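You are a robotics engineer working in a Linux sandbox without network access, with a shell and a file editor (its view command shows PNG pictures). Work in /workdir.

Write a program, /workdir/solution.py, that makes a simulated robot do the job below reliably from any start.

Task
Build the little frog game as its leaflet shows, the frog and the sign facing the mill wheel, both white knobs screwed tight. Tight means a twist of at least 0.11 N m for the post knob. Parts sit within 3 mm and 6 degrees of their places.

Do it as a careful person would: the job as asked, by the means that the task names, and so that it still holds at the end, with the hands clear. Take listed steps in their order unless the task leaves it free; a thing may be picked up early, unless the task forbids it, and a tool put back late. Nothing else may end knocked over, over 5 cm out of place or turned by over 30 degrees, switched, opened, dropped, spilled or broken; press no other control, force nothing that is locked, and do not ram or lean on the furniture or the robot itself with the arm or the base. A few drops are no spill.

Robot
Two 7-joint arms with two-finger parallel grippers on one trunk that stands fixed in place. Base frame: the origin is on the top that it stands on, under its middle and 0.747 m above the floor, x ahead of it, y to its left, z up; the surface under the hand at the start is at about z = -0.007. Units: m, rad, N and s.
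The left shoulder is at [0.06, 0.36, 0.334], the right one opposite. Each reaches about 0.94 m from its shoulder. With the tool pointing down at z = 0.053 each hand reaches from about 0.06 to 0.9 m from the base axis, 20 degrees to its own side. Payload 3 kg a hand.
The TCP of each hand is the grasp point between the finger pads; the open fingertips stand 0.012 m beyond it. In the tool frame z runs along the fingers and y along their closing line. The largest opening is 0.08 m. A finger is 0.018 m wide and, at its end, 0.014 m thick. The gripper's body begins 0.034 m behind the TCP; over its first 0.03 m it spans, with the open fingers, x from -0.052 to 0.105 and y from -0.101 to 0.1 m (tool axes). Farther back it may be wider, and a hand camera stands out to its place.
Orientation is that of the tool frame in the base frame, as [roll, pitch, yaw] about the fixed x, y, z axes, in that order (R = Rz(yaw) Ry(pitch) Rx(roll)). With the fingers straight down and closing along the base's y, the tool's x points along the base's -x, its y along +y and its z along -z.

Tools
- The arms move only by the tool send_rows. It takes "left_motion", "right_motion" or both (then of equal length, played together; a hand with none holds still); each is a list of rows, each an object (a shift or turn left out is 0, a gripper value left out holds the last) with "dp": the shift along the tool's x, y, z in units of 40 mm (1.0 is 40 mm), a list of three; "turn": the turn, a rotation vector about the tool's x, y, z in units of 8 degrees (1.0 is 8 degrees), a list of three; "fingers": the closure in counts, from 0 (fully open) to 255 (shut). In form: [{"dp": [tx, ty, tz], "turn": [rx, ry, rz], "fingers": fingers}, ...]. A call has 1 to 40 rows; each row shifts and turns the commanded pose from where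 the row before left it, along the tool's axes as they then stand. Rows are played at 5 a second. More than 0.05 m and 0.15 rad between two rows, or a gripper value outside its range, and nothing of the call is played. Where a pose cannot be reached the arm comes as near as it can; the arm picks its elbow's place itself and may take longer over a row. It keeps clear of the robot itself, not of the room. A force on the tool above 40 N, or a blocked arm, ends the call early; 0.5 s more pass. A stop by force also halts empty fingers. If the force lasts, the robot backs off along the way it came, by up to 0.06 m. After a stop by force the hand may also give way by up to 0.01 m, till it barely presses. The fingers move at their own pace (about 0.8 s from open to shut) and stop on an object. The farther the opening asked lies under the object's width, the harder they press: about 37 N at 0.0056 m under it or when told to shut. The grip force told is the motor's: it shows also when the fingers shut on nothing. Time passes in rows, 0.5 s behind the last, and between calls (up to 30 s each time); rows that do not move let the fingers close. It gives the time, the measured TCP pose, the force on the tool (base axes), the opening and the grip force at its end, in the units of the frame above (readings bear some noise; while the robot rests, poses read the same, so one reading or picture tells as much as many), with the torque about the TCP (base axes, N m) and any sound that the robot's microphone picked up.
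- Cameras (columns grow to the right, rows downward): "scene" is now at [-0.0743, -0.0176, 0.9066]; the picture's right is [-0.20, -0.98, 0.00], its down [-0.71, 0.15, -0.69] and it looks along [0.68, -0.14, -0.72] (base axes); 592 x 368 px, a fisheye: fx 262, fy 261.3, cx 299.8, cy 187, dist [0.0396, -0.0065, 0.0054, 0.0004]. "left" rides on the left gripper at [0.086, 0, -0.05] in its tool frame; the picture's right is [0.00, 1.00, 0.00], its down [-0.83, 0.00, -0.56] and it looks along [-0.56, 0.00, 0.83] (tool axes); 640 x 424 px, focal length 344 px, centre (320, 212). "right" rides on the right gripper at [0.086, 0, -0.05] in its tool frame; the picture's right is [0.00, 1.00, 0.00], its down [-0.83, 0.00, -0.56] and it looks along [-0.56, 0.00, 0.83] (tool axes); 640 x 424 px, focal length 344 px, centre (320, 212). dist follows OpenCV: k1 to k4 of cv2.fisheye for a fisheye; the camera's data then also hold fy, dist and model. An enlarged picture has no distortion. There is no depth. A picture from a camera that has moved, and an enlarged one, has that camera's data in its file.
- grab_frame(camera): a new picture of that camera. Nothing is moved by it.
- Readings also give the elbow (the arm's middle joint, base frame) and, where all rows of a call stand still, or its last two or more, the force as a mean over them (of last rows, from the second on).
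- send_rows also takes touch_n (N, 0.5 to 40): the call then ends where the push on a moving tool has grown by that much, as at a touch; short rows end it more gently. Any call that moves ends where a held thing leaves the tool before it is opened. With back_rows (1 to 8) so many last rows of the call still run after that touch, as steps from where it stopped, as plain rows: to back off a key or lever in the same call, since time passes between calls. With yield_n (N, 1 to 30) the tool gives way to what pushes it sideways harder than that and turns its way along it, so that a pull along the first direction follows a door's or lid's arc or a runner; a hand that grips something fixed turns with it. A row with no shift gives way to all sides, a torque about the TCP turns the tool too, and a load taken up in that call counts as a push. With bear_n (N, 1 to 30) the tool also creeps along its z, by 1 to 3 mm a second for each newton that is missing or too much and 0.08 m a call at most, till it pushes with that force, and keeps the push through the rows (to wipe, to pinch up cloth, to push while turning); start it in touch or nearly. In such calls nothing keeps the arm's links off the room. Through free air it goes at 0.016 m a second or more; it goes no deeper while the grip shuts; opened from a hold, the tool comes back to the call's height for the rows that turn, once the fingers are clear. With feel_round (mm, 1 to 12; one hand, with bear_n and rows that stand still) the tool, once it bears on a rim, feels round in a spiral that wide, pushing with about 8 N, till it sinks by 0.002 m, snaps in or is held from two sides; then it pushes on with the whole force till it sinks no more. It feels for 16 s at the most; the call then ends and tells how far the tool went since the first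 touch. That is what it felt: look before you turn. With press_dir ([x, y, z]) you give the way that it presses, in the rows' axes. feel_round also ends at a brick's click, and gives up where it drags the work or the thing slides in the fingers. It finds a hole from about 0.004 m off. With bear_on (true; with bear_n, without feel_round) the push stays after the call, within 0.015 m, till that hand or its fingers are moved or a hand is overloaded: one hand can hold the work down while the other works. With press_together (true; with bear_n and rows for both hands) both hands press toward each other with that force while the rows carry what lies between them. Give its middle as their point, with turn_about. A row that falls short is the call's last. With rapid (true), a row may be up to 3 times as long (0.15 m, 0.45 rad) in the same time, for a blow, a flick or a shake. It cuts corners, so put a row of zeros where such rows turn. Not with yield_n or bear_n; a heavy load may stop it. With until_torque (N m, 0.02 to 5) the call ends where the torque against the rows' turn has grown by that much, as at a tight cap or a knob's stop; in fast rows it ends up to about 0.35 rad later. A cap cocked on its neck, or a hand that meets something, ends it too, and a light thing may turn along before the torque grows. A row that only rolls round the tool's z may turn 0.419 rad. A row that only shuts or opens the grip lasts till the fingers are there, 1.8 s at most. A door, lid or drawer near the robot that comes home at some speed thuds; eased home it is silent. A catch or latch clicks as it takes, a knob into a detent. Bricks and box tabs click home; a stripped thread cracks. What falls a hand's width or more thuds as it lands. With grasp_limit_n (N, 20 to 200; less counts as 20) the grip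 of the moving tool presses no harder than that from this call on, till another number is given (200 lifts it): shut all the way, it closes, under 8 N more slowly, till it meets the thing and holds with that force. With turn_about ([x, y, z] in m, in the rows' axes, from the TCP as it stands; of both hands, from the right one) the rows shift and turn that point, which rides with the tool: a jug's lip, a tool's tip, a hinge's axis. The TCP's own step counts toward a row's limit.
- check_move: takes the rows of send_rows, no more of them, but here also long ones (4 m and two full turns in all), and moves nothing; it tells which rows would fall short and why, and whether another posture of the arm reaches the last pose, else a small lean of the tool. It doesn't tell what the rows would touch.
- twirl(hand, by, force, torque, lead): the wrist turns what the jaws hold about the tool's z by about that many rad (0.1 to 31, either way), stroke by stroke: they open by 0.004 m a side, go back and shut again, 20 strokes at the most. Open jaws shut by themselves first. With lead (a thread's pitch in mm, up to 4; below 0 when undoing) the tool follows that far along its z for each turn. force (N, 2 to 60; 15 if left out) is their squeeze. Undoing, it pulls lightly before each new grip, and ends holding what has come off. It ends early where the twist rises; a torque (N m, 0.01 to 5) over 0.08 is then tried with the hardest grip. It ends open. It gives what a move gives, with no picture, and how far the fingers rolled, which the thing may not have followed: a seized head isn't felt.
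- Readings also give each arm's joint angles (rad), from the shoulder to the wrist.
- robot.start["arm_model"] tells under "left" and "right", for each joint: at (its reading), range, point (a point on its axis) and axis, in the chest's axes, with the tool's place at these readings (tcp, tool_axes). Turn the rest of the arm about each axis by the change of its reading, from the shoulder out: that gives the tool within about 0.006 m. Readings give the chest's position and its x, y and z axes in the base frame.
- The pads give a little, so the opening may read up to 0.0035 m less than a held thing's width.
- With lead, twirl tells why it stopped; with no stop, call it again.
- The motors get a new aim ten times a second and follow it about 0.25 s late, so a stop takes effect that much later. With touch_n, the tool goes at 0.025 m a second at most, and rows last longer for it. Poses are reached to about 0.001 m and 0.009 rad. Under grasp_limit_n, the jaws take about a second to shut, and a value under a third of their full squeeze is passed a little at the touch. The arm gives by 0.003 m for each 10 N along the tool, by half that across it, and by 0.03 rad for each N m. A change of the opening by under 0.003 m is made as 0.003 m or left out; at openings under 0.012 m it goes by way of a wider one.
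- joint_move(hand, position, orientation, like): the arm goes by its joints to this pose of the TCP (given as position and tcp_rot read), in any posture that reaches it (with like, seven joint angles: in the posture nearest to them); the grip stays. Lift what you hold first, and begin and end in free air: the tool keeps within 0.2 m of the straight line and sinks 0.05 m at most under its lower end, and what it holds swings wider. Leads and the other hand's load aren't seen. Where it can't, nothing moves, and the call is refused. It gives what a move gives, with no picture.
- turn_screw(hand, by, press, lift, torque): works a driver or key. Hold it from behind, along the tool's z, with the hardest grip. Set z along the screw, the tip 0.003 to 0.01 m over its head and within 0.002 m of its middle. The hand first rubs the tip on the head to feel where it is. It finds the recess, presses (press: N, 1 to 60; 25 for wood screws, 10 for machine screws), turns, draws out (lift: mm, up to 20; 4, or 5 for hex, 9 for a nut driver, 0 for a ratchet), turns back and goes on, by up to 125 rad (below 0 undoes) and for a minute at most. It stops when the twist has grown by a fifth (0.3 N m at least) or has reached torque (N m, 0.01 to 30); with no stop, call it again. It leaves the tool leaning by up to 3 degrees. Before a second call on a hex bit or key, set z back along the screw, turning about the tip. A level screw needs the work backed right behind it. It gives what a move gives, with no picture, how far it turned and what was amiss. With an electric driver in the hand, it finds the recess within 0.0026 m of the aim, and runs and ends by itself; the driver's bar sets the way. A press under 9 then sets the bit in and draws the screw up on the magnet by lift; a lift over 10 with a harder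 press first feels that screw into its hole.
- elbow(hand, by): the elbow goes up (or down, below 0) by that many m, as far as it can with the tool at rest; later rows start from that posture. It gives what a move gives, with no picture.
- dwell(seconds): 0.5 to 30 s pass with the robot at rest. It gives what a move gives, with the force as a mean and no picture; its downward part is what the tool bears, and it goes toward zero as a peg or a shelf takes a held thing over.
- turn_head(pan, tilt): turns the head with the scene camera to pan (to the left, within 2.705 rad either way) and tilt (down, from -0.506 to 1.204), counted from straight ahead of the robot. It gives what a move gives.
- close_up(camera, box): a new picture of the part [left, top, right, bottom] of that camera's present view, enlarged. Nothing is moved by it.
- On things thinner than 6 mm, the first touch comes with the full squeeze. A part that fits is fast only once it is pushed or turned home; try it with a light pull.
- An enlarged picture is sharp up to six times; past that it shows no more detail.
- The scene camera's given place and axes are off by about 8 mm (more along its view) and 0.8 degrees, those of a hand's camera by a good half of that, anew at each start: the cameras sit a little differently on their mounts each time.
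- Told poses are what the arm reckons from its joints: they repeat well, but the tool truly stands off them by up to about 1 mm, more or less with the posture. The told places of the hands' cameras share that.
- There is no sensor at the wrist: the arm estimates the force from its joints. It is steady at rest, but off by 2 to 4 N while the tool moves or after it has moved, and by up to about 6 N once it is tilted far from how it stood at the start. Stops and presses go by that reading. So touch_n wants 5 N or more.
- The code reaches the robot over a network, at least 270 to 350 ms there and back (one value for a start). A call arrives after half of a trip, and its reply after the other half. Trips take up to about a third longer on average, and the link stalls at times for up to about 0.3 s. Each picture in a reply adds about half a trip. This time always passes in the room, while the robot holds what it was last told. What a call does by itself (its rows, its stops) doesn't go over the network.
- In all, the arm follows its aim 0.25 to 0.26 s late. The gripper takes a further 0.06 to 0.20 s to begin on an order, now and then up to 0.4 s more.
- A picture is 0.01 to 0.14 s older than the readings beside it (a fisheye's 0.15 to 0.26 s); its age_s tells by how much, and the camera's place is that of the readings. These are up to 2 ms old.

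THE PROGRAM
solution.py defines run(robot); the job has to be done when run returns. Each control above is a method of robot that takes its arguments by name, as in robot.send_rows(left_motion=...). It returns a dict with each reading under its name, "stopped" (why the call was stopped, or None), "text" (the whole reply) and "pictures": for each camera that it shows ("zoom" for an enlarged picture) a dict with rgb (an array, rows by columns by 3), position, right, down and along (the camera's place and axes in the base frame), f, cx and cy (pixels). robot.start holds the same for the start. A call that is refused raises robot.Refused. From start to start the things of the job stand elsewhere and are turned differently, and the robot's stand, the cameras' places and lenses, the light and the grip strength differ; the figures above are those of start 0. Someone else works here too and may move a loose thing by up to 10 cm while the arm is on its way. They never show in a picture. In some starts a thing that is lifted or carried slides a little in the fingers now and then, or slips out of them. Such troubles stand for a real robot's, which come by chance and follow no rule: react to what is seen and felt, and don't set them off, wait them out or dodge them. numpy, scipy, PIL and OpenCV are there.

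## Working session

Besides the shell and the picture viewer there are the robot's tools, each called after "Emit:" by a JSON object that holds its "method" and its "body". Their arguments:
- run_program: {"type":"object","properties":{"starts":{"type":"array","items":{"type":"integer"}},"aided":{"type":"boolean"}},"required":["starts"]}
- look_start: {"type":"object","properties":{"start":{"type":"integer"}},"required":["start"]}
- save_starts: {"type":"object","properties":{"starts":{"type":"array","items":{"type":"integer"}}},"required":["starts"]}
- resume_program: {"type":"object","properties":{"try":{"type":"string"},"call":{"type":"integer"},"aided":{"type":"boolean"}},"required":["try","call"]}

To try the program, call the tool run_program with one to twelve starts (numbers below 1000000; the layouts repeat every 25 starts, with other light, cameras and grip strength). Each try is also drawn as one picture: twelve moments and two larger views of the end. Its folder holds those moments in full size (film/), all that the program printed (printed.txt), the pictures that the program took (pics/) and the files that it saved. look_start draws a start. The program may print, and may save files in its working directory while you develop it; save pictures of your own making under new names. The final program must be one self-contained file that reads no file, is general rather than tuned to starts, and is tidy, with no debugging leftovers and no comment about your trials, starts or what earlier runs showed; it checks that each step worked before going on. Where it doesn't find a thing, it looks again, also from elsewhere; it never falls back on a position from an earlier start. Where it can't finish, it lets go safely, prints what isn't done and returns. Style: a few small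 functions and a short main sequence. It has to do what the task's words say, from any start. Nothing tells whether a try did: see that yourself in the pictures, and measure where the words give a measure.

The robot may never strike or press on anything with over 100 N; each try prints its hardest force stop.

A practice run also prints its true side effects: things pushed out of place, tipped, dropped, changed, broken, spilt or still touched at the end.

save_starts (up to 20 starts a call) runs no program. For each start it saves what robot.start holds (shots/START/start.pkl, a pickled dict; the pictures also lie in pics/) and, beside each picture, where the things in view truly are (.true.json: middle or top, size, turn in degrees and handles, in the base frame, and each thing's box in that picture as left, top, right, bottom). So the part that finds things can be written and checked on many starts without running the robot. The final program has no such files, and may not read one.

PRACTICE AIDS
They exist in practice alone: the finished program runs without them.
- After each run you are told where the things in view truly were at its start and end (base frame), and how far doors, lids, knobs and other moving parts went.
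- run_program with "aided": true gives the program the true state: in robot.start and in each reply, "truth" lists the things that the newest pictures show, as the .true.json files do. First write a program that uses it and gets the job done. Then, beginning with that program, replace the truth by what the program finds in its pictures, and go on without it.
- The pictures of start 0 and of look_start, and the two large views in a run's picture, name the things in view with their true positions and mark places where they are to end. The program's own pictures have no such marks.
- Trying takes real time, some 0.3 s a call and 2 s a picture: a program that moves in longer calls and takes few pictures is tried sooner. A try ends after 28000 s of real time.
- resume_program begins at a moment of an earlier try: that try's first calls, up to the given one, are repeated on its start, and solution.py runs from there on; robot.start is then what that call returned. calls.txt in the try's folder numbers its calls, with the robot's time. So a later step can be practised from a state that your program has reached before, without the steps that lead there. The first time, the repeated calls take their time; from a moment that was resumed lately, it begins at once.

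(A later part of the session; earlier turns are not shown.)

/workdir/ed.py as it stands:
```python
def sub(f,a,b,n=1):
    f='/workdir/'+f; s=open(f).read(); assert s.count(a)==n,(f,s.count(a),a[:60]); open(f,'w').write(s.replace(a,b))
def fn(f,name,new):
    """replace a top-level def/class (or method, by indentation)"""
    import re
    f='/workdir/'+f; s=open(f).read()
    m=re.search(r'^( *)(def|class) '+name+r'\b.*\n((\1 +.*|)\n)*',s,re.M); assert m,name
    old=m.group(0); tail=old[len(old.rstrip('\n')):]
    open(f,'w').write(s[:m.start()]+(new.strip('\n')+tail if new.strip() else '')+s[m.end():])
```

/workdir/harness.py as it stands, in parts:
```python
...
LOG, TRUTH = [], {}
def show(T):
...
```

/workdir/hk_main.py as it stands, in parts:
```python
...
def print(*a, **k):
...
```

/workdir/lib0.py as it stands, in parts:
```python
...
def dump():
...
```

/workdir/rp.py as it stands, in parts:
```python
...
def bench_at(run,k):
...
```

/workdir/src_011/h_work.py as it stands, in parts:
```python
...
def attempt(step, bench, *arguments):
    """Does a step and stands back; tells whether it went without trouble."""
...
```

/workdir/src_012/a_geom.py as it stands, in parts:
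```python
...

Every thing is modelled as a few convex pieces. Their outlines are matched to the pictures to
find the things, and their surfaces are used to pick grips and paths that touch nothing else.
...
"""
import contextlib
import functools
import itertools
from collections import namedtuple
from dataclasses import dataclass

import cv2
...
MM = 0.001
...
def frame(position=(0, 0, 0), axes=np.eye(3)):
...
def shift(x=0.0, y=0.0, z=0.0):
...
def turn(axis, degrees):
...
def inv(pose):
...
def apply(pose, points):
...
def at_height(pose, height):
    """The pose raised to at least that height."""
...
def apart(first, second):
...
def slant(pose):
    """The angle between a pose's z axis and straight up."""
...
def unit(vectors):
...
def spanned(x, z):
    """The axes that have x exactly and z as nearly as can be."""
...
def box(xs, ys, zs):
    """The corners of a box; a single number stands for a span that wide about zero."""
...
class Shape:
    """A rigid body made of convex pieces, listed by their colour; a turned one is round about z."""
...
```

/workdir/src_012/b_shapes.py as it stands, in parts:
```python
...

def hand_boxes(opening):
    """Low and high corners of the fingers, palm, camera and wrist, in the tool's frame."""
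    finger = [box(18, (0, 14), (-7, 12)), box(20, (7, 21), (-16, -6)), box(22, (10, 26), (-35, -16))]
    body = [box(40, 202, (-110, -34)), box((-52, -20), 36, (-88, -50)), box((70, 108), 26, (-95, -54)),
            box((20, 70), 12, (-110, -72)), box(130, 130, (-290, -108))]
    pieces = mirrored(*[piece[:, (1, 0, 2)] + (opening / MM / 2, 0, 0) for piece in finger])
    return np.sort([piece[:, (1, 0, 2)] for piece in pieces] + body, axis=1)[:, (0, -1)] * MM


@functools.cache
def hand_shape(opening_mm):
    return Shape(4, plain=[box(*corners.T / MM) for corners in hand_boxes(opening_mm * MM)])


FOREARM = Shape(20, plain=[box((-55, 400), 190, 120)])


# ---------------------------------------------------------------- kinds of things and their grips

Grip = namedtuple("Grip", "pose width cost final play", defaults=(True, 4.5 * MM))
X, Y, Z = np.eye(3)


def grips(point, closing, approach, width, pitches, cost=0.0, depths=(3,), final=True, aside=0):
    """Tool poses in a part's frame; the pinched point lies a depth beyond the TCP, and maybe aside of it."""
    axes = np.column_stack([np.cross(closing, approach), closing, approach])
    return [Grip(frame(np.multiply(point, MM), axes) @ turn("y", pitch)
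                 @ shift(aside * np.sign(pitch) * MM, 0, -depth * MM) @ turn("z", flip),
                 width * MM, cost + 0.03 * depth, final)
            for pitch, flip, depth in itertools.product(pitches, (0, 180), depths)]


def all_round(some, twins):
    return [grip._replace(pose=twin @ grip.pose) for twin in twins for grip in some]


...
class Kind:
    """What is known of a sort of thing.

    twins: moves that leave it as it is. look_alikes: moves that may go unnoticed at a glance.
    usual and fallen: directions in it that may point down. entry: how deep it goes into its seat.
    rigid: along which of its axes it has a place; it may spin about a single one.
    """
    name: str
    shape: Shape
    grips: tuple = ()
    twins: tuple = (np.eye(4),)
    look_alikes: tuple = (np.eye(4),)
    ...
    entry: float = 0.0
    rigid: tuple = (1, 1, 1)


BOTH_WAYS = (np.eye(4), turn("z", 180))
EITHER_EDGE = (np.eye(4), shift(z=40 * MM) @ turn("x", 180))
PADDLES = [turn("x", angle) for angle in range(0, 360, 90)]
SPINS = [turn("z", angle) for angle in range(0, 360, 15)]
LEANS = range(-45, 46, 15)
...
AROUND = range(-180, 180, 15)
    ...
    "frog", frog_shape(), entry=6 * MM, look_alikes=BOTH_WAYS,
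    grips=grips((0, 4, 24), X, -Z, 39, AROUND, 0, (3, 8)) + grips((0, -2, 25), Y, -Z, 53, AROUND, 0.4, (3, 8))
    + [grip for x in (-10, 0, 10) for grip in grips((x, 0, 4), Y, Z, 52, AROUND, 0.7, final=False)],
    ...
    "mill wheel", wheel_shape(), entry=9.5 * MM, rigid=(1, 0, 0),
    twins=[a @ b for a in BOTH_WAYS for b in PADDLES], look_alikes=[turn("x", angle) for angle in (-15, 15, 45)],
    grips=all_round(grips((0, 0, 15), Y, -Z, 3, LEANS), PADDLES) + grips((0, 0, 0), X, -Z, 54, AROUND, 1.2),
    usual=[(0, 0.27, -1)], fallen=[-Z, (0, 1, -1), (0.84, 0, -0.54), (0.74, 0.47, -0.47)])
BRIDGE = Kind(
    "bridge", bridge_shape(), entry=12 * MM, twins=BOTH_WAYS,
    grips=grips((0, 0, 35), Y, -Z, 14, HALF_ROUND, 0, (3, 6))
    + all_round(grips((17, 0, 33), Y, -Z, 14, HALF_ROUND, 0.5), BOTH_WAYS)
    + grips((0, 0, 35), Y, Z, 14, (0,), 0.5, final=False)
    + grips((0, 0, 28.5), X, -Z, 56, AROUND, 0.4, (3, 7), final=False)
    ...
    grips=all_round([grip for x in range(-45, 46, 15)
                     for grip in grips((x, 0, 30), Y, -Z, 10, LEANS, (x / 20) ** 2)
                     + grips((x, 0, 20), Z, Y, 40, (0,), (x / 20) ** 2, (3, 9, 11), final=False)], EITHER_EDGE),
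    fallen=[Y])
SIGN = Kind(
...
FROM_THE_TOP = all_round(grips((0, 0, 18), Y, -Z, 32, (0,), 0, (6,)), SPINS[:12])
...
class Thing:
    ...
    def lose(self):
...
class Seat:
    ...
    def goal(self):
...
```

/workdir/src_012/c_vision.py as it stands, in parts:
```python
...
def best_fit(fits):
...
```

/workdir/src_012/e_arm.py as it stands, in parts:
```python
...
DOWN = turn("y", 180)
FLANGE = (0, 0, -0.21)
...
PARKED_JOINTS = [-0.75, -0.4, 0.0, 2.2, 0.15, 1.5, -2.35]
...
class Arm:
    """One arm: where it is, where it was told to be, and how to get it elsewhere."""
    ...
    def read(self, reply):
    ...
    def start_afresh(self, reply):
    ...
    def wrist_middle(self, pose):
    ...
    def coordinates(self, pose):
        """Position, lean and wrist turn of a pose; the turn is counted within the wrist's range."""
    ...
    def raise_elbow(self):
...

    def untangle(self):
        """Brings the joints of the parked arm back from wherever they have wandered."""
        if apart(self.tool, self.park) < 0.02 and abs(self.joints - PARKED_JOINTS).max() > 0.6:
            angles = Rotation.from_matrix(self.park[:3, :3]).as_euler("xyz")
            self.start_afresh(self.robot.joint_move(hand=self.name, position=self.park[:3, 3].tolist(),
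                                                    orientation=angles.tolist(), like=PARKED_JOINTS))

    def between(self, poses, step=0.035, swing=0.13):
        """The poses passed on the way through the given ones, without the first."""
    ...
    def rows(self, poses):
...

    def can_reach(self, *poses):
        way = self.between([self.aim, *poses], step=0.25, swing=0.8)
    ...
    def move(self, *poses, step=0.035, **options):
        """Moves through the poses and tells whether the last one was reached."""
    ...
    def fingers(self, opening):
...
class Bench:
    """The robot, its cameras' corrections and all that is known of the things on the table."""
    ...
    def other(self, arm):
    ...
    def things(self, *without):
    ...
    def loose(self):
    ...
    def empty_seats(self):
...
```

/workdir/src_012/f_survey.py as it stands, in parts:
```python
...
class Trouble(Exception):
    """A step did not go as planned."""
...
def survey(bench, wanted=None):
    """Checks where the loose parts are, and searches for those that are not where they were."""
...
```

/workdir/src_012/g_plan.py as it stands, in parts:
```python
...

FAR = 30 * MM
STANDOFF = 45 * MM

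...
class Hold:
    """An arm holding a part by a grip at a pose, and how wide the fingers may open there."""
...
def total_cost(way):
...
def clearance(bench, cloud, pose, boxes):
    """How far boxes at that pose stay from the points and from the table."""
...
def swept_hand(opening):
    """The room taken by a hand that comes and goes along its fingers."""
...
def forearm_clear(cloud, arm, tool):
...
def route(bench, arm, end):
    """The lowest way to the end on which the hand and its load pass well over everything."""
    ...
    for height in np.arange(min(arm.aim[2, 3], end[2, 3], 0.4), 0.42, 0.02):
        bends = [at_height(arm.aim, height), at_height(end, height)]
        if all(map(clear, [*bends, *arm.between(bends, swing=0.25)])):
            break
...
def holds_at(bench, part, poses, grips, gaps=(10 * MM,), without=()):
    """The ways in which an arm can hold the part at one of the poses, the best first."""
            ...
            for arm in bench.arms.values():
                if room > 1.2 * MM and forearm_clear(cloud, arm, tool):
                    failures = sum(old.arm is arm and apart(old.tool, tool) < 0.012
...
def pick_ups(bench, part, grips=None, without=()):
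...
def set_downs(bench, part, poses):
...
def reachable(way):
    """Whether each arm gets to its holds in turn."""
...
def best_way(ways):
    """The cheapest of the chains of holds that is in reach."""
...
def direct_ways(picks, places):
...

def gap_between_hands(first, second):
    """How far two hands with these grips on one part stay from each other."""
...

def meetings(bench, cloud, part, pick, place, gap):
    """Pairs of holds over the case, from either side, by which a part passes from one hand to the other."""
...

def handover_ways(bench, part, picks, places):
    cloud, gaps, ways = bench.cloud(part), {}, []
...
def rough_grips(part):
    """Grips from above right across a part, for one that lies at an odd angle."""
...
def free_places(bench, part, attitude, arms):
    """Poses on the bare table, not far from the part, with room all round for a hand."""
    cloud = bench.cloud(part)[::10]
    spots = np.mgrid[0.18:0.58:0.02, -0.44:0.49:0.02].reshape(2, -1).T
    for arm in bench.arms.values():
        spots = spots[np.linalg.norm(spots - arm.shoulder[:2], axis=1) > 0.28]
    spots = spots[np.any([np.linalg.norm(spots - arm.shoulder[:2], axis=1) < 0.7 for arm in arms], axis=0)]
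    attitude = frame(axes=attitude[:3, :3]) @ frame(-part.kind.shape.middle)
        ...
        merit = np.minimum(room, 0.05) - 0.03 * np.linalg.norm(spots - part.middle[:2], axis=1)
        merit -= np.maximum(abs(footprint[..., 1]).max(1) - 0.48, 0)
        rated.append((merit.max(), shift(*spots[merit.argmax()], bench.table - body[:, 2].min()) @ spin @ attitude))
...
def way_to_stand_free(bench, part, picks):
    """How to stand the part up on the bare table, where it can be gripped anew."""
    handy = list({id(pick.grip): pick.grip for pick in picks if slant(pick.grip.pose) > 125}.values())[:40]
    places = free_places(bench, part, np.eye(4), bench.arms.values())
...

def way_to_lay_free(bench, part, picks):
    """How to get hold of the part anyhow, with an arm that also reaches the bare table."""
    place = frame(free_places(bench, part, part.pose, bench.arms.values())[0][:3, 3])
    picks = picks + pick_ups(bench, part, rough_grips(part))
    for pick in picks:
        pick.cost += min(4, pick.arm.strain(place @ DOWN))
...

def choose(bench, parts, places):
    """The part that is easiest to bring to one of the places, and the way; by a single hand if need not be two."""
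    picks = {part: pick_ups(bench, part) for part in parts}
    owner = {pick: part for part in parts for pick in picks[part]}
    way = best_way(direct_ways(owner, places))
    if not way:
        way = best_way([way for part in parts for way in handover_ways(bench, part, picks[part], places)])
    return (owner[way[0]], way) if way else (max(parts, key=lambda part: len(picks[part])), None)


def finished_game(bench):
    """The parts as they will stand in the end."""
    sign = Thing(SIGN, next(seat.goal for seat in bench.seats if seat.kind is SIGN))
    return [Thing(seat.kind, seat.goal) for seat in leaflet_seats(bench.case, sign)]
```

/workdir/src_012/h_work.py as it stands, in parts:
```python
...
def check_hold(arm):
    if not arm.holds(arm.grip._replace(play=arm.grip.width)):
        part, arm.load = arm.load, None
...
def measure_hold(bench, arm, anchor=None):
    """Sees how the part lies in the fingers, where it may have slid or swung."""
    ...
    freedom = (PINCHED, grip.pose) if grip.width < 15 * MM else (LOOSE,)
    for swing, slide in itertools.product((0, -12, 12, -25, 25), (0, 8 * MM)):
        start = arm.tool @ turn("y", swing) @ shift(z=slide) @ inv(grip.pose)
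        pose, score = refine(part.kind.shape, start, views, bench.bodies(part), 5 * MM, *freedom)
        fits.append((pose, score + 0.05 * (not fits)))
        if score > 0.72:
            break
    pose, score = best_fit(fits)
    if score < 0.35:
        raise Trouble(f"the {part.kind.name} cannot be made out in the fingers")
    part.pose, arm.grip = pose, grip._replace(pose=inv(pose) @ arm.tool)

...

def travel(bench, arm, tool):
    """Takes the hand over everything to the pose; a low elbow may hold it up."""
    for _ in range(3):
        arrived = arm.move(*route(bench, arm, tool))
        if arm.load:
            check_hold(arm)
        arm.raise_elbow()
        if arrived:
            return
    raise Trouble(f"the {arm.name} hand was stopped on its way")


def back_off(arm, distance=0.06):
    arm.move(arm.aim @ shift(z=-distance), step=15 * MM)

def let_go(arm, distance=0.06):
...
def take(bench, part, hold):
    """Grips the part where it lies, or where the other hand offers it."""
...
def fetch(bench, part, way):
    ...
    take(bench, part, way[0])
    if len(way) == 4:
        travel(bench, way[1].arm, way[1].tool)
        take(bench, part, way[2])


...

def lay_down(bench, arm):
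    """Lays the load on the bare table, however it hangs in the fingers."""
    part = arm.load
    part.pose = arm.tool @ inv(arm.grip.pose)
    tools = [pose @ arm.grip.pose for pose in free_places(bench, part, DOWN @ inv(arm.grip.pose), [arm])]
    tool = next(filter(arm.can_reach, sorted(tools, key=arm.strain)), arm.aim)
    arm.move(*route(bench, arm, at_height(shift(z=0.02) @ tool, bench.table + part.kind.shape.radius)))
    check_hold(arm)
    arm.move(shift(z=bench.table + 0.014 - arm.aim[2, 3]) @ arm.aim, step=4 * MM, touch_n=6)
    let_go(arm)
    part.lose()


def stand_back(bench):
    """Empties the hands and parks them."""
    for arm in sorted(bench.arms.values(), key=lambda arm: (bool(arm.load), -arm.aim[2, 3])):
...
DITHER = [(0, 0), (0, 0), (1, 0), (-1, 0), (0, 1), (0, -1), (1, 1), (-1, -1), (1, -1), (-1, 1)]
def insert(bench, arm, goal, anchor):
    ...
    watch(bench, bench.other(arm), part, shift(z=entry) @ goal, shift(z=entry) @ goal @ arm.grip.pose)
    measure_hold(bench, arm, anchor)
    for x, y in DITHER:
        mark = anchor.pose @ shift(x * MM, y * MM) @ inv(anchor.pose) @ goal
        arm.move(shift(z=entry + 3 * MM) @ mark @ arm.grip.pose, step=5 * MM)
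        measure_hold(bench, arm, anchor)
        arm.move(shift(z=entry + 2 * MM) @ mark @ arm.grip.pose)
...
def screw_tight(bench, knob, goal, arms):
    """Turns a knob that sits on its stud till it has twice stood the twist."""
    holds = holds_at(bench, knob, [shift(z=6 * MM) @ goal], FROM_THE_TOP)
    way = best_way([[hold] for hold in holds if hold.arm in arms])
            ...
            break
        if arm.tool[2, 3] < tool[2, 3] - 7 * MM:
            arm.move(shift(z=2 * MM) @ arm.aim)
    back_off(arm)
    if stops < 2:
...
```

View /workdir/v/a.png

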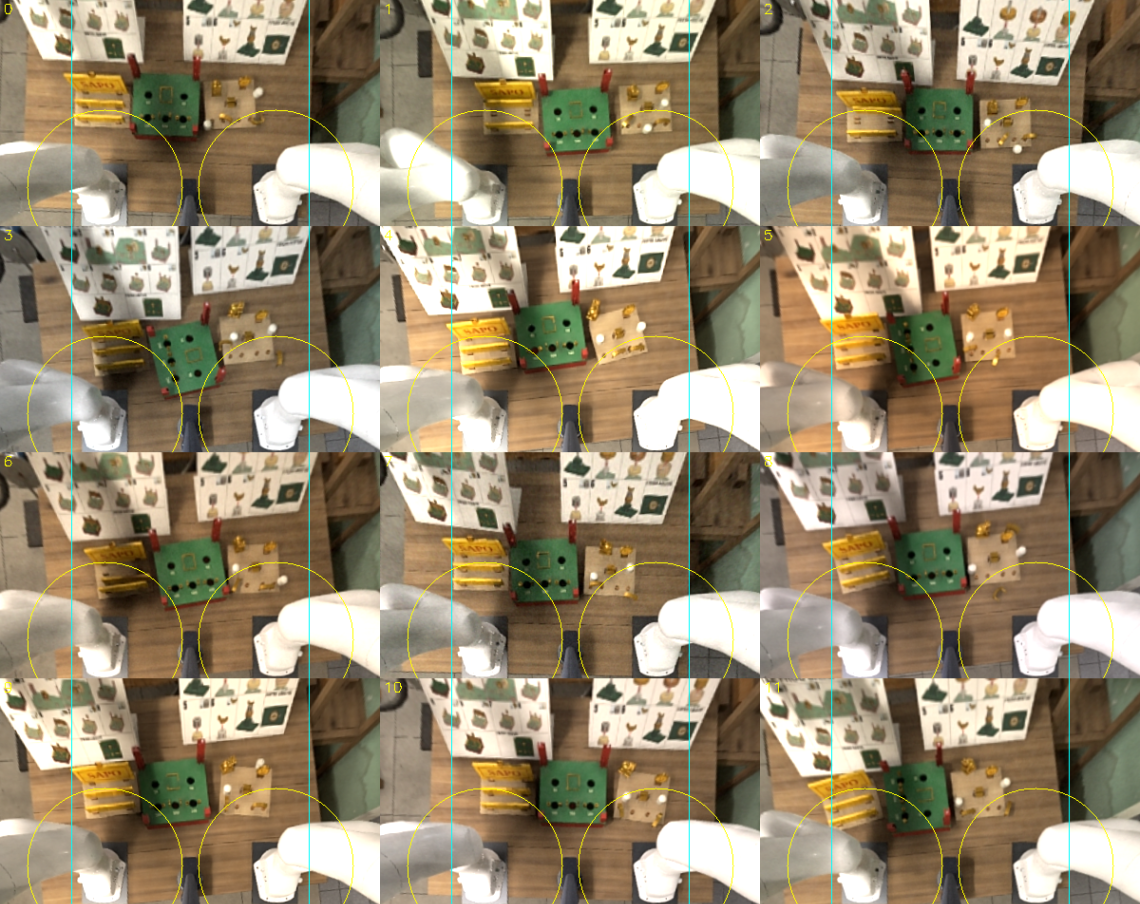

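```bash
cd /workdir && cat > e1.py <<'E'
from ed import *
sub('src/a_geom.py','''import contextlib
import functools
import itertools
from collections import namedtuple
from dataclasses import dataclass
''','''import functools
import itertools
from dataclasses import dataclass, replace
''')
B='src/b_shapes.py'
sub(B,'''Grip = namedtuple("Grip", "pose width cost final play", defaults=(True, 4.5 * MM))
X, Y, Z = np.eye(3)
''','''X, Y, Z = np.eye(3)


@dataclass(eq=False)
class Grip:
    """The tool's pose in a part's frame and the width it meets; a final grip can put the part in its seat."""
    pose: np.ndarray
    width: float
    cost: float
    final: bool = True
    play: float = 4.5 * MM
''')
sub(B,'grip._replace(pose=twin @ grip.pose)','replace(grip, pose=twin @ grip.pose)')
sub(B,'''def hand_boxes(opening):
    """Low''','''@functools.cache
def hand_boxes(opening):
    """Low''')
sub(B,'''    rigid: tuple = (1, 1, 1)

''','''    rigid: tuple = (1, 1, 1)

    def __post_init__(self):
        behind_the_fingers = hand_boxes(0)[6:]
        self.grips = [grip for grip in self.grips if gap_to(self.shape.cloud, grip.pose, behind_the_fingers) > MM]

''')
sub(B,'''FOREARM = Shape(20, plain=[box((-55, 400), 190, 120)])
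''','''FOREARM = Shape(20, plain=[box((-55, 400), 190, 120)])
FAR = 30 * MM


def gap_to(cloud, pose, boxes):
    """How far boxes at that pose stay from the points."""
    local = apply(inv(pose), cloud)
    local = local[((local > boxes.min((0, 1)) - FAR) & (local < boxes.max((0, 1)) + FAR)).all(1), None]
    return np.maximum(boxes[:, 0] - local, local - boxes[:, 1]).max(2).min(initial=FAR)
''')
sub(B,'''    grips=grips((0, 4, 24), X, -Z, 39, AROUND, 0, (3, 8)) + grips''','''    grips=grips((0, 9, 17), X, -Z, 39.5, AROUND, 0, (4.5, 7)) + grips''')
sub(B,'''PADDLES = [turn("x", angle) for angle in range(0, 360, 90)]''','''ROLLS = [turn("x", angle) for angle in range(0, 360, 45)]''')
sub(B,'''for b in PADDLES], look''','''for b in ROLLS], look''')
sub(B,'''    grips=all_round(grips((0, 0, 15), Y, -Z, 3, LEANS), PADDLES) + grips((0, 0, 0), X, -Z, 54, AROUND, 1.2),''',
'''    grips=all_round(grips((0, 0, 15), Y, -Z, 3, LEANS), ROLLS[::2])
    + all_round(grips((0, 0, 12.3), Y, -Z, 28.8, LEANS, 1.2, (0,)), ROLLS[1::2])
    + grips((0, 0, 0), X, -Z, 54, AROUND, 3),''')
sub(B,'''                     for grip in grips((x, 0, 30), Y, -Z, 10, LEANS, (x / 20) ** 2)
''','''                     for grip in grips((x, 0, 30), Y, -Z, 10, LEANS, (x / 20) ** 2)
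                     + grips((x, 0, 35), Y, -Z, 10, (0,), 1.5 + (x / 20) ** 2)
''')
G='src/g_plan.py'
sub(G,'FAR = 30 * MM\n','')
fn(G,'gap_to','')
A='src/e_arm.py'
fn(A,'strain','''
    def outstretch(self, pose):
        """The level line from the shoulder to the flange."""
        return (apply(pose, FLANGE) - self.shoulder) * (1, 1, 0)

    def strain(self, pose):
        """Grows toward the ends of the arm's reach and of the wrist's range, and near the other shoulder."""
        reach = np.linalg.norm(self.outstretch(pose))
        to_other = np.linalg.norm(self.outstretch(pose) + self.shoulder * (0, 2, 0))
        wrist = self.coordinates(pose)[6] - self.wrist_middle(pose)
        cramped = np.maximum(0, [(0.35 - reach) / 0.04, (0.28 - to_other) / 0.05, (reach - 0.74) / 0.04])
        return ((reach - 0.5) / 0.25) ** 4 + (wrist / 2.5) ** 4 + np.sum(cramped ** 3)
''')
fn(A,'untangle','''
    def untangle(self):
        """Rises and parks by the joints, from wherever they have wandered."""
        self.move(at_height(self.aim, 0.4))
        angles = Rotation.from_matrix(self.park[:3, :3]).as_euler("xyz")
        self.start_afresh(self.robot.joint_move(hand=self.name, position=self.park[:3, 3].tolist(),
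                                                orientation=angles.tolist(), like=PARKED_JOINTS))
''')
fn(A,'can_reach','''
    def swing_round(self, start, end):
        """Poses on a way to the end that keeps the wrist well off the shoulder."""
        way = [start, *self.between([start, end], step=0.2, swing=0.7)]
        lines = np.array([self.outstretch(pose) for pose in way])
        reach = np.linalg.norm(lines, axis=1)
        lack = np.maximum(0, np.minimum(np.linspace(reach[0], reach[-1], len(way)), 0.38) - reach)
        return [frame(unit(line) * more) @ pose for pose, line, more in zip(way, lines, lack)][1:]

    def can_reach(self, *poses):
        way = [pose for leg in itertools.pairwise([self.aim, *poses]) for pose in self.swing_round(*leg)]
        try:
            return "fall short" not in self.robot.check_move(**self.rows(way))["text"]
        except self.robot.Refused:
            return False
''')
sub(G,'''        bends = [at_height(arm.aim, height), at_height(end, height)]
''','''        bends = [at_height(arm.aim, height)]
        bends += arm.swing_round(bends[0], at_height(end, height))
''')
sub(G,'''                if room > 1.2 * MM and forearm_clear(cloud, arm, tool):''','''                if room > 1.2 * MM and arm.strain(tool) < 6 and forearm_clear(cloud, arm, tool):''')
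fn(G,'gap_between_hands','''
@functools.cache
def gap_between_hands(first, second):
    """How far two hands with these grips on one part stay from each other."""
    if not 60 < slant(inv(first.pose) @ second.pose) < 155:
        return 0.0
    a, b = first.pose[:3, :3].T, second.pose[:3, :3].T
    directions, spans = np.vstack([a, b, *unit(np.cross(a[:, None], b))]), []
    for grip in (first, second):
        along = swept_hand(grip.width + 12 * MM)[:, :, None] * (directions @ grip.pose[:3, :3])
        spans.append(np.sort(along, axis=1).sum(3) + directions @ grip.pose[:3, 3])
    return np.maximum(spans[0][:, :1] - spans[1][:, 1], spans[1][:, 0] - spans[0][:, 1:]).max(2).min()


def can_share(first, second):
    return gap_between_hands(first, second) > 8 * MM
''')
fn(G,'meetings','''
def meetings(bench, part, giver, first, second):
    """The best pairs of holds over the case by which the giver's first grip passes to the other hand's second."""
    cloud, giving, taking, pairs = bench.cloud(part), first.pose[:3, 2], second.pose[:3, 2], []
    cloud = cloud[cloud[:, 2] > bench.table + 0.07]
    level = turn("z", 90 * giver.side) @ inv(frame(axes=spanned(taking - giving, -taking - giving)))
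    for height, yaw, roll in itertools.product((0.22, 0.28, 0.34), (0, -25, 25), (0, -25)):
        pose = shift(0.42, 0, height) @ turn("z", yaw) @ turn("y", roll) @ level @ frame(-first.pose[:3, 3])
        pair = [Hold(arm, grip, pose, grip.width + 12 * MM, 4 * height + 10 * MM / gap_between_hands(first, second))
                for arm, grip in ((giver, first), (bench.other(giver), second))]
        for hold in pair:
            hold.cost += hold.grip.cost / 4 + hold.arm.strain(hold.tool) + (2 - slant(hold.tool) / 90) ** 2
        if clearance(bench, cloud, pose, part.kind.shape.bounds[None]) > 0.025 and all(
                clearance(bench, cloud, hold.tool, swept_hand(0.08)) > 0.025 for hold in pair):
            pairs.append(pair)
    return sorted(pairs, key=total_cost)[:2]
''')
fn(G,'handover_ways','''
def handover_ways(bench, part, picks, places, twice):
    """Ways on which the part changes hands: once, or there and back."""
    meet = functools.cache(functools.partial(meetings, bench, part))
    relays = functools.cache(lambda held: [grip for grip in part.kind.grips if can_share(held, grip)])
    pairs = [(pick, place) for pick in picks for place in places if (pick.arm is place.arm) == twice]
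    ways = []
    for pick, place in sorted(pairs, key=total_cost)[:5000]:
        first, last = pick.grip, place.grip
        if twice:
            usable = [grip for grip in relays(first) if can_share(grip, last)]
            usable.sort(key=lambda grip: grip.cost + 0.04 / min(gap_between_hands(first, grip),
                                                                gap_between_hands(grip, last)))
            ways += [(pick, *there, *back, place) for grip in usable[:6] for there in meet(pick.arm, first, grip)
                     for back in meet(bench.other(pick.arm), grip, last)]
        elif can_share(first, last):
            ways += [(pick, *pair, place) for pair in meet(pick.arm, first, last)]
        if len(ways) > (600 if twice else 120):
            break
    return ways
''')
fn(G,'choose','''
def choose(bench, parts, places):
    """The part that is easiest to bring to one of the places, and the way, with few changes of hands."""
    picks = {part: pick_ups(bench, part) for part in parts}
    owner = {pick: part for part in parts for pick in picks[part]}
    ways = direct_ways(owner, places)
    for twice, limit in ((False, 10), (True, 15)):
        if way := best_way([way for way in ways if total_cost(way) < limit]):
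            return owner[way[0]], way
        ways = [way for way in ways if total_cost(way) >= limit]
        ways += [way for part in parts for way in handover_ways(bench, part, picks[part], places, twice)]
    way = best_way([way for way in ways if total_cost(way) < 26])
    return (owner[way[0]], way) if way else (max(parts, key=lambda part: len(picks[part])), None)
''')
sub(G,'''    spots = np.mgrid[0.18:0.58:0.02, -0.44:0.49:0.02].reshape(2, -1).T
    for arm in bench.arms.values():
        spots = spots[np.linalg.norm(spots - arm.shoulder[:2], axis=1) > 0.28]
''','''    spots = np.mgrid[0.18:0.58:0.02, -0.5:0.51:0.02].reshape(2, -1).T + (0, bench.case.pose[1, 3])
    for arm in bench.arms.values():
        spots = spots[np.linalg.norm(spots - arm.shoulder[:2], axis=1) > 0.335]
''')
sub(G,'''abs(footprint[..., 1]).max(1) - 0.48, 0)''','''abs(footprint[..., 1] - bench.case.pose[1, 3]).max(1) - 0.54, 0)''')
sub(G,'''list({id(pick.grip): pick.grip for pick in picks if slant(pick.grip.pose) > 125}.values())[:40]''','''list(dict.fromkeys(pick.grip for pick in picks if slant(pick.grip.pose) > 125))[:40]''')
fn(G,'way_to_lay_free','''
def way_to_lay_free(bench, part, picks):
    """How to get hold of the part anyhow."""
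    return best_way([[pick] for pick in picks + pick_ups(bench, part, rough_grips(part))])
''')
H='src/h_work.py'
sub(H,'arm.grip._replace(play=arm.grip.width)','replace(arm.grip, play=arm.grip.width)')
sub(H,'grip._replace(pose=inv(pose) @ arm.tool)','replace(grip, pose=inv(pose) @ arm.tool)')
sub(H,'''    for swing, slide in itertools.product((0, -12, 12, -25, 25), (0, 8 * MM)):
''','''    swings = sorted(range(-168, 181, 12), key=abs) if part.kind.shape.radius < 0.05 else range(-36, 37, 6)
    for swing, slide in itertools.product(sorted(swings, key=abs), (0, 8 * MM)):
''')
sub(H,'sorted(range(-168, 181, 12), key=abs) if','range(-168, 181, 12) if')
sub(H,'''        fits.append((pose, score + 0.05 * (not fits)))
        if score > 0.72:
            break
''','''        fits.append((pose, score + 0.05 * (not fits) - 0.1 * (abs(swing) > 30)))
        if best_fit(fits)[1] > (0.75 if abs(swing) < 30 else 0.55):
            break
''')
fn(H,'travel','''
def travel(bench, arm, tool):
    """Takes the hand over everything to the pose; a low elbow or a wound-up wrist may hold it up."""
    for go in range(3):
        if go == 2:
            arm.untangle()
        arrived = arm.move(*route(bench, arm, tool))
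        if arm.load:
            check_hold(arm)
        arm.raise_elbow()
        if arrived:
            return
    raise Trouble(f"the {arm.name} hand was stopped on its way")
''')
sub(H,'''    if len(way) == 4:
        travel(bench, way[1].arm, way[1].tool)
        take(bench, part, way[2])
''','''    for giving, taking in zip(way[1::2], way[2::2]):
        travel(bench, giving.arm, giving.tool)
        take(bench, part, taking)
''')
fn(H,'lay_down','''
def lay_down(bench, arm):
    """Lays the load on the bare table: upright if the grip allows, else as it hangs in the fingers."""
    part, grip = arm.load, arm.grip
    part.pose = arm.tool @ inv(grip.pose)
    upright = max(part.kind.twins, key=lambda twin: slant(twin @ grip.pose))
    attitude = upright if slant(upright @ grip.pose) > 140 else DOWN @ inv(grip.pose)
    places = [shift(z=0.012) @ pose for pose in free_places(bench, part, attitude, [arm])]
    if way := best_way([[hold] for hold in holds_at(bench, part, places, [grip]) if hold.arm is arm]):
        bench.tried += way
        travel(bench, arm, shift(z=0.04) @ way[0].tool)
    arm.move(shift(z=bench.table + 0.014 - arm.aim[2, 3]) @ arm.aim, step=4 * MM, touch_n=6)
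    let_go(arm)
    part.lose()
''')
fn(H,'stand_back','''
def park(bench, arm):
    if apart(arm.aim, arm.park) > 0.01:
        travel(bench, arm, arm.park)
    if abs(arm.joints - PARKED_JOINTS).max() > 0.6:
        arm.untangle()


def stand_back(bench):
    """Empties the hands and parks them; tells whether both are parked."""
    for arm in sorted(bench.arms.values(), key=lambda arm: (bool(arm.load), -arm.aim[2, 3])):
        for _ in range(3):
            if arm.load:
                attempt(lay_down, bench, arm)
        attempt(park, bench, arm)
        if arm.opening < 0.07 and not arm.load:
            arm.fingers(0.08)
    return all(apart(arm.tool, arm.park) < 0.02 and not arm.load for arm in bench.arms.values())
''')
sub(H,'''    measure_hold(bench, arm, anchor)
    for x, y in DITHER:''','''    measure_hold(bench, arm, anchor)
    tool = goal @ arm.grip.pose
    if slant(tool) < 110 or gap_to(bench.cloud(part), tool, hand_boxes(arm.opening)) < -2 * MM:
        raise Trouble(f"the {part.kind.name} has swung too far in the fingers")
    for x, y in DITHER:''')
sub(H,'[shift(z=6 * MM) @ goal], FROM_THE_TOP)','[goal], FROM_THE_TOP)')
sub(H,'''        if arm.tool[2, 3] < tool[2, 3] - 7 * MM:
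            arm.move(shift(z=2 * MM) @ arm.aim)
''','''        arm.move(shift(z=tool[2, 3] - arm.aim[2, 3]) @ arm.aim)
''')
sub(H,'''            stand_back(bench)
            if not smooth or''','''            if not stand_back(bench):
                break
            if not smooth or''')
E
python e1.py && cat > t4.py <<'E'
"""plan at snapshots: run:k,k"""
exec(open('rp.py').read())
import warnings; warnings.simplefilter('ignore')
Arm.can_reach=lambda self,*p: True
def ln(h): return 180-slant(h.tool)
def desc(w): return f"{total_cost(w):.1f} "+''.join(h.arm.name[0] for h in w[::2])+' '+'/'.join(f"{ln(h):.0f}" for h in w)+' w'+'/'.join(f"{h.grip.width*1e3:.0f}" for h in w[::2])+' g'+'/'.join(f"{gap_between_hands(a.grip,b.grip)*1e3:.0f}" for a,b in zip(w[1::2],w[2::2]))+' s'+'/'.join(f"{h.arm.strain(h.tool):.1f}" for h in w)
if __name__=='__main__':
  for a in sys.argv[1:]:
    run,ks=a.split(':')
    for k in map(int,ks.split(',')):
        r,b=bench_at(run,k); seat=b.empty_seats()[0]
        try: survey(b,seat.kind)
        except Done as e: print('done',e)
        parts=[p for p in b.loose() if p.kind is seat.kind and p.pose is not None]; t0=time.time()
        if not parts: continue
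        places=set_downs(b,parts[0],[seat.goal@t for t in seat.kind.twins]); part,way=choose(b,parts,places)
        print(run,k,seat.kind.name,show(part.pose),desc(way) if way else 'NO',round(time.time()-t0),flush=True)
E
OMP_NUM_THREADS=1 python t4.py 012_start8:0,3,4,5,6,7 012_start5:0,3,5,6 012_start2:0,2,4 & OMP_NUM_THREADS=1 python t4.py 012_start10:0,3 012_start7:0,1,5,18 012_start6:0,4 012_start11:0 012_start1:0 012_start4:0; wait
```

```text
012_start10 0 frog [ 453.1 -232.1   -0.1] [  1.6   1.5 -31.2] 2.3 r 2/0 w53 g s0.1/0.0 2
012_start8 0 frog [ 491.1 -133.3   -0.1] [ 0.3 25.2  5.7] 3.9 l 25/0 w53 g s0.9/0.0 2
012_start10 3 bridge [ 244.8 -357.4   -4.5] [  2.1  11.3 149.6] 5.9 l 19/30 w14 g s3.1/0.0 3
012_start7 0 frog [ 429.9 -150.     1.1] [  0.9   0.1 172.5] 2.0 r 1/0 w40 g s0.0/0.1 2
012_start8 3 bridge [ 234.9 -222.     1.9] [-94.4  -0.2 -42.2] 12.4 lrl 4/60/60/71/71/30 w9/56/14 g23/20 s0.1/0.2/0.0/0.5/0.1/0.0 7
012_start8 4 bridge [ 237.1 -160.3   -1.6] [-89.1   0.1 -91.9] NO 2
012_start8 5 bridge [ 260.9 -182.1   -1.3] [-89.4   0.3  -0.6] NO 2
012_start8 6 bridge [ 274.9 -171.2   -1.6] [-88.5   0.6  45.9] 12.0 lrl 2/60/60/71/71/30 w9/56/14 g23/20 s0.0/0.2/0.0/0.5/0.1/0.0 9
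012_start8 7 bridge [ 324.9 -391.1   -1.1] [-90.1   0.  -58.7] 13.1 rlr 15/67/67/67/67/15 w9/56/14 g23/23 s0.5/0.1/0.0/1.0/0.1/0.0 5
012_start5 0 frog [472.5 -97.    1.2] [  -0.3    0.3 -127.9] 2.2 r 0/0 w40 g s0.0/0.0 2
012_start5 3 bridge [ 280.7 -195.7    2.8] [-79.2  -1.8 -15.7] 14.0 lrl 11/60/60/75/75/15 w9/56/14 g23/23 s0.2/0.2/0.0/0.8/0.1/0.2 6
012_start5 5 bridge [ 314.6 -384.2   -1.1] [-89.7  -0.8 -87. ] 14.5 lrl 16/59/59/75/75/15 w9/56/14 g21/23 s0.9/0.2/0.0/0.8/0.1/0.2 6
012_start5 6 bridge [ 223.1 -129.6   -1.9] [ -88.4    0.3 -122.9] 12.9 rlr 15/59/59/75/75/15 w9/56/14 g21/23 s0.2/0.1/0.0/0.8/0.1/0.1 5
012_start2 0 frog [ 383.3 -174.6    7.4] [  0.3  -0.  -88.1] 2.7 l 0/0 w53 g s0.1/0.0 2
012_start2 2 mill wheel [ 320.5 -231.9   30. ] [-55.7   2.2  91.7] 2.7 r 34/0 w3 g s0.0/0.0 12
012_start2 4 bridge [ 248.2 -326.3   11.8] [-99.8  -3.   97.8] NO 2
012_start7 1 frog [ 361.4 -411.4   17.4] [ 81.2  -0.3 179.7] 8.7 rl 39/60/60/0 w40/53 g12 s0.2/0.0/0.2/0.0 2
012_start7 5 frog [ 387.7 -380.3   17.6] [ 82.7  -0.5 -89. ] 9.3 rl 37/60/60/0 w40/53 g12 s0.9/0.0/0.2/0.0 1
012_start7 18 mill wheel [262.   98.1  71.7] [ -44.2   22.5 -100.8] 3.7 r 8/15 w29 g s0.0/0.0 13
012_start6 0 frog [ 445.  -201.4    4.6] [  0.3   0.1 -75.9] 2.1 r 0/0 w53 g s0.0/0.0 1
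012_start6 4 side panel [268.1 267.8   4.1] [ 0.   0.8 97.6] 5.6 r 1/0 w10 g s1.5/0.2 6
012_start11 0 frog [459.3 -76.8   2.7] [  -7.9  -13.1 -139. ] 2.2 r 15/0 w40 g s0.0/0.0 1
012_start1 0 frog [ 444.2 -257.8    5.4] [  0.3  -0.4 -87.2] 2.2 r 1/0 w53 g s0.0/0.0 1
012_start4 0 frog [465.7 -98.7   5.1] [12.2  9.7 64.4] 4.7 l 13/15 w53 g s1.6/0.0 2
```

```bash
cd /workdir && cat > e1.py <<'E'
from ed import *
H='src/h_work.py'
sub(H,'''        for _ in range(3):
            if arm.load:
                attempt(lay_down, bench, arm)
        attempt(park, bench, arm)
        if arm.opening < 0.07 and not arm.load:''','''        if arm.load:
            attempt(lay_down, bench, arm)
        attempt(park, bench, arm)
        if arm.opening < 0.07 and not arm.load:''')
sub(H,'''        travel(bench, arm, shift(z=0.04) @ way[0].tool)
    arm.move(shift(z=bench.table + 0.014 - arm.aim[2, 3]) @ arm.aim, step=4 * MM, touch_n=6)
    let_go(arm)
    part.lose()
''','''        attempt(travel, bench, arm, shift(z=0.04) @ way[0].tool)
    if arm.load:
        arm.move(shift(z=bench.table + 0.014 - arm.aim[2, 3]) @ arm.aim, step=4 * MM, touch_n=6)
        let_go(arm)
        part.lose()
''')
E
python e1.py; cat > e1.py <<'E'
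__name__='x'; exec(open('t4.py').read())
for run,k in (('012_start8',4),('012_start8',5),('012_start2',4)):
    r,b=bench_at(run,k); seat=b.empty_seats()[0]; survey(b,seat.kind)
    part=[p for p in b.loose() if p.kind is seat.kind][0]
    places=set_downs(b,part,[seat.goal@t for t in seat.kind.twins]); picks=pick_ups(b,part)
    print(run,k,[(p.arm.name[0],round(p.grip.width*1e3),round(p.cost,1),sum(can_share(p.grip,g) for g in BRIDGE.grips)) for p in picks])
    for g in BRIDGE.grips:
        t=part.pose@g.pose
        if abs(g.width-0.009)<1e-4 and slant(t)>145 and g.cost>0.9:
            print('  ',round(180-slant(t)),[(th.kind.name,round(gap_to(apply(th.pose,th.kind.shape.cloud),t,swept_hand(0.016))*1e3)) for th in b.things(part) if gap_to(apply(th.pose,th.kind.shape.cloud),t,swept_hand(0.016))<0.003],[round(a.strain(t),1) for a in b.arms.values()])
E
sed -i "s/^__name__='x'; exec(open('t4.py').read())/exec(open('t4.py').read())/" e1.py; OMP_NUM_THREADS=1 python e1.py | sed 's/np.float64//g'
```

```text
012_start8 4 [('l', 6, (3.7), np.int64(0)), ('l', 6, (4.0), np.int64(0))]
   30 [('case', -18), ('figure board', -3)] [(0.0), (2.5)]
   30 [('case', -18), ('figure board', -3)] [(1.5), (0.1)]
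   15 [('case', -13), ('figure board', -3)] [(0.0), (2.8)]
   15 [('figure board', -3)] [(1.5), (0.3)]
   1 [('case', -6), ('figure board', -2)] [(0.0), (6.6)]
   1 [('figure board', -2)] [(1.5), (4.1)]
   15 [('figure board', -4)] [(0.2), (18.4)]
   15 [('figure board', -4)] [(1.7), (15.9)]
   30 [('figure board', -4)] [(1.5), (34.6)]
   30 [('figure board', -4)] [(3.0), (32.2)]
012_start8 5 [('l', 6, (4.7), np.int64(0)), ('l', 6, (5.4), np.int64(0))]
   30 [('case', -6)] [(1.3), (27.0)]
   30 [('case', -6)] [(0.9), (27.0)]
   15 [('case', -14)] [(0.5), (13.4)]
   15 [('case', -14)] [(0.1), (13.4)]
   1 [('case', -15)] [(0.4), (3.5)]
   1 [('case', -15)] [(0.0), (3.5)]
   15 [('case', -13)] [(0.4), (0.4)]
   15 [('case', -13), ('figure board', 3)] [(0.1), (0.4)]
   30 [('case', -14)] [(0.4), (0.2)]
   30 [('case', -14), ('figure board', -5)] [(0.1), (0.2)]
012_start2 4 []
   34 [('figure board', -2)] [(25.4), (100.4)]
   34 [('figure board', -2)] [(24.5), (101.2)]
   20 [('figure board', -1)] [(28.2), (164.0)]
   20 [('figure board', -1)] [(27.3), (164.8)]
   10 [('figure board', 0)] [(35.7), (201.4)]
   10 [('figure board', 0)] [(34.8), (202.3)]
   15 [('figure board', 0)] [(27.8), (169.4)]
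   15 [('figure board', 0)] [(26.8), (170.3)]
   29 [('figure board', -1)] [(13.6), (103.9)]
   29 [('figure board', -1)] [(12.6), (104.9)]
```

```bash
cd /workdir && cat > hk_exp.py <<'E'
def dev_run(robot):
    b=Bench(robot)
    for arm in b.arms.values(): arm.move(at_height(arm.aim,0.4),arm.park)
    rng=np.random.default_rng(int(robot.start['pictures']['scene']['rgb'].sum())); out=[]
    while len(out)<700:
        arm=b.arms[rng.choice(['left','right'])]
        p=(rng.uniform(0.14,0.5),rng.uniform(-0.55,0.05),rng.choice([0.02,0.03,0.09]))
        az=rng.uniform(0,360); tool=shift(*p)@turn('z',az)@turn('y',rng.choice([0,15,30,45,60]))@turn('z',rng.uniform(0,360))@DOWN
        f=apply(tool,FLANGE); d=np.linalg.norm((f-b.arms['right'].shoulder)[:2])
        if d<(0.14 if arm.name=='left' else 0.23) or np.linalg.norm(np.subtract(p,b.arms['right'].shoulder)[:2])<0.15: continue
        if d>0.38 and rng.random()<0.7: continue
        ok=reachable([Hold(arm,Grip(np.eye(4),0,0),tool,0,0)])
        t=LOG[-1][3]; out.append((arm.name,tool,ok,t if isinstance(t,str) else t['text'])); LOG.pop()
    pickle.dump(out,open('reach.pkl','wb'))
E
python build.py hk_exp.py
```

```text
1853 lines
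```

Emit:
{"method": "run_program", "body": {"starts": [0,1,2]}}

```text
start 0: the program ran to its end; ended at 297 s after 702 calls; force stops 0; side effects: none; picture: runs/013_start0/film.png
truly, at the start (base frame, m): frog game case middle [0.376, 0.093, 0.078], turned -92.0 degrees; sign panel middle [0.456, 0.361, 0.057], turned -92.0 degrees; side panel middle [0.336, 0.365, 0.022], turned -92.0 degrees; side panel middle [0.396, 0.363, 0.022], turned -92.0 degrees; brass frog middle [0.461, -0.109, 0.028], turned -87.0 degrees; brass bridge middle [0.332, -0.147, 0.022], turned -114.0 degrees; brass bridge middle [0.341, -0.279, 0.009], turned 108.0 degrees; mill wheel middle [0.401, -0.167, 0.024], turned -87.0 degrees; brass sun middle [0.474, -0.219, 0.035], turned -87.0 degrees; post knob middle [0.314, -0.073, 0.018], turned 88.0 degrees; post knob middle [0.449, -0.284, 0.013], turned 179.0 degrees; pump piston leaflet middle [0.679, -0.188, 0.125], turned -92.0 degrees; frog game leaflet middle [0.685, 0.401, 0.125], turned -92.0 degrees; figure board middle [0.406, -0.167, 0.012], turned -87.0 degrees; panel rack middle [0.396, 0.363, 0.004], turned -92.0 degrees
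truly, at the end (base frame, m): frog game case middle [0.376, 0.093, 0.078], turned -92.0 degrees; sign panel middle [0.456, 0.361, 0.057], turned -92.0 degrees; side panel middle [0.336, 0.365, 0.022], turned -92.0 degrees; side panel middle [0.396, 0.363, 0.022], turned -92.0 degrees; brass frog middle [0.461, -0.109, 0.028], turned -87.0 degrees; brass bridge middle [0.332, -0.147, 0.022], turned -114.0 degrees; brass bridge middle [0.341, -0.279, 0.009], turned 108.0 degrees; mill wheel middle [0.401, -0.167, 0.024], turned -87.0 degrees; brass sun middle [0.474, -0.219, 0.035], turned -87.0 degrees; post knob middle [0.314, -0.073, 0.018], turned 88.0 degrees; post knob middle [0.449, -0.284, 0.013], turned 179.0 degrees

start 1: the program ran to its end; ended at 240 s after 702 calls; force stops 0; side effects: none; picture: runs/013_start1/film.png
truly, at the start (base frame, m): frog game case middle [0.317, -0.026, 0.084], turned -86.0 degrees; sign panel middle [0.428, 0.245, 0.062], turned -89.0 degrees; side panel middle [0.308, 0.243, 0.027], turned -89.0 degrees; side panel middle [0.397, 0.247, 0.027], turned -89.0 degrees; brass frog middle [0.441, -0.259, 0.034], turned -87.0 degrees; brass bridge middle [0.323, -0.234, 0.028], turned -43.0 degrees; brass bridge middle [0.318, -0.375, 0.028], turned -87.0 degrees; mill wheel middle [0.38, -0.317, 0.029], turned -87.0 degrees; brass sun middle [0.453, -0.368, 0.04], turned -87.0 degrees; post knob middle [0.298, -0.319, 0.023], turned -174.0 degrees; post knob middle [0.4, -0.387, 0.023], turned 77.0 degrees; figure board middle [0.386, -0.317, 0.017], turned -87.0 degrees; pump piston leaflet middle [0.678, -0.292, 0.131], turned -89.0 degrees
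truly, at the end (base frame, m): frog game case middle [0.317, -0.026, 0.084], turned -86.0 degrees; sign panel middle [0.428, 0.245, 0.062], turned -89.0 degrees; side panel middle [0.308, 0.243, 0.027], turned -89.0 degrees; side panel middle [0.397, 0.247, 0.027], turned -89.0 degrees; brass frog middle [0.441, -0.259, 0.034], turned -87.0 degrees; brass bridge middle [0.323, -0.234, 0.028], turned -43.0 degrees; brass bridge middle [0.318, -0.375, 0.028], turned -87.0 degrees; mill wheel middle [0.38, -0.317, 0.029], turned -87.0 degrees; brass sun middle [0.453, -0.368, 0.04], turned -87.0 degrees; post knob middle [0.298, -0.319, 0.023], turned -174.0 degrees; post knob middle [0.4, -0.387, 0.023], turned 77.0 degrees

start 2: the program ran to its end; ended at 255 s after 702 calls; force stops 0; side effects: none; picture: runs/013_start2/film.png
truly, at the start (base frame, m): frog game case middle [0.316, 0.041, 0.084], turned -90.0 degrees; sign panel middle [0.394, 0.314, 0.063], turned -90.0 degrees; side panel middle [0.274, 0.313, 0.028], turned -90.0 degrees; side panel middle [0.367, 0.291, 0.028], turned 88.0 degrees; brass frog middle [0.381, -0.174, 0.034], turned -88.0 degrees; brass bridge middle [0.25, -0.218, 0.028], turned 142.0 degrees; brass bridge middle [0.26, -0.324, 0.024], turned 95.0 degrees; mill wheel middle [0.32, -0.231, 0.03], turned -88.0 degrees; brass sun middle [0.392, -0.284, 0.041], turned -88.0 degrees; post knob middle [0.318, -0.153, 0.024], turned -88.0 degrees; post knob middle [0.213, -0.277, 0.019], turned -92.0 degrees; pump piston leaflet middle [0.595, -0.243, 0.131], turned -93.0 degrees; frog game leaflet middle [0.595, 0.277, 0.131], turned -94.0 degrees; figure board middle [0.325, -0.231, 0.018], turned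 -88.0 degrees
truly, at the end (base frame, m): frog game case middle [0.316, 0.041, 0.084], turned -90.0 degrees; sign panel middle [0.394, 0.314, 0.063], turned -90.0 degrees; side panel middle [0.274, 0.313, 0.028], turned -90.0 degrees; side panel middle [0.367, 0.291, 0.028], turned 88.0 degrees; brass frog middle [0.381, -0.174, 0.034], turned -88.0 degrees; brass bridge middle [0.25, -0.218, 0.028], turned 142.0 degrees; brass bridge middle [0.26, -0.324, 0.024], turned 95.0 degrees; mill wheel middle [0.32, -0.231, 0.03], turned -88.0 degrees; brass sun middle [0.392, -0.284, 0.041], turned -88.0 degrees; post knob middle [0.318, -0.153, 0.024], turned -88.0 degrees; post knob middle [0.213, -0.277, 0.019], turned -92.0 degrees
```

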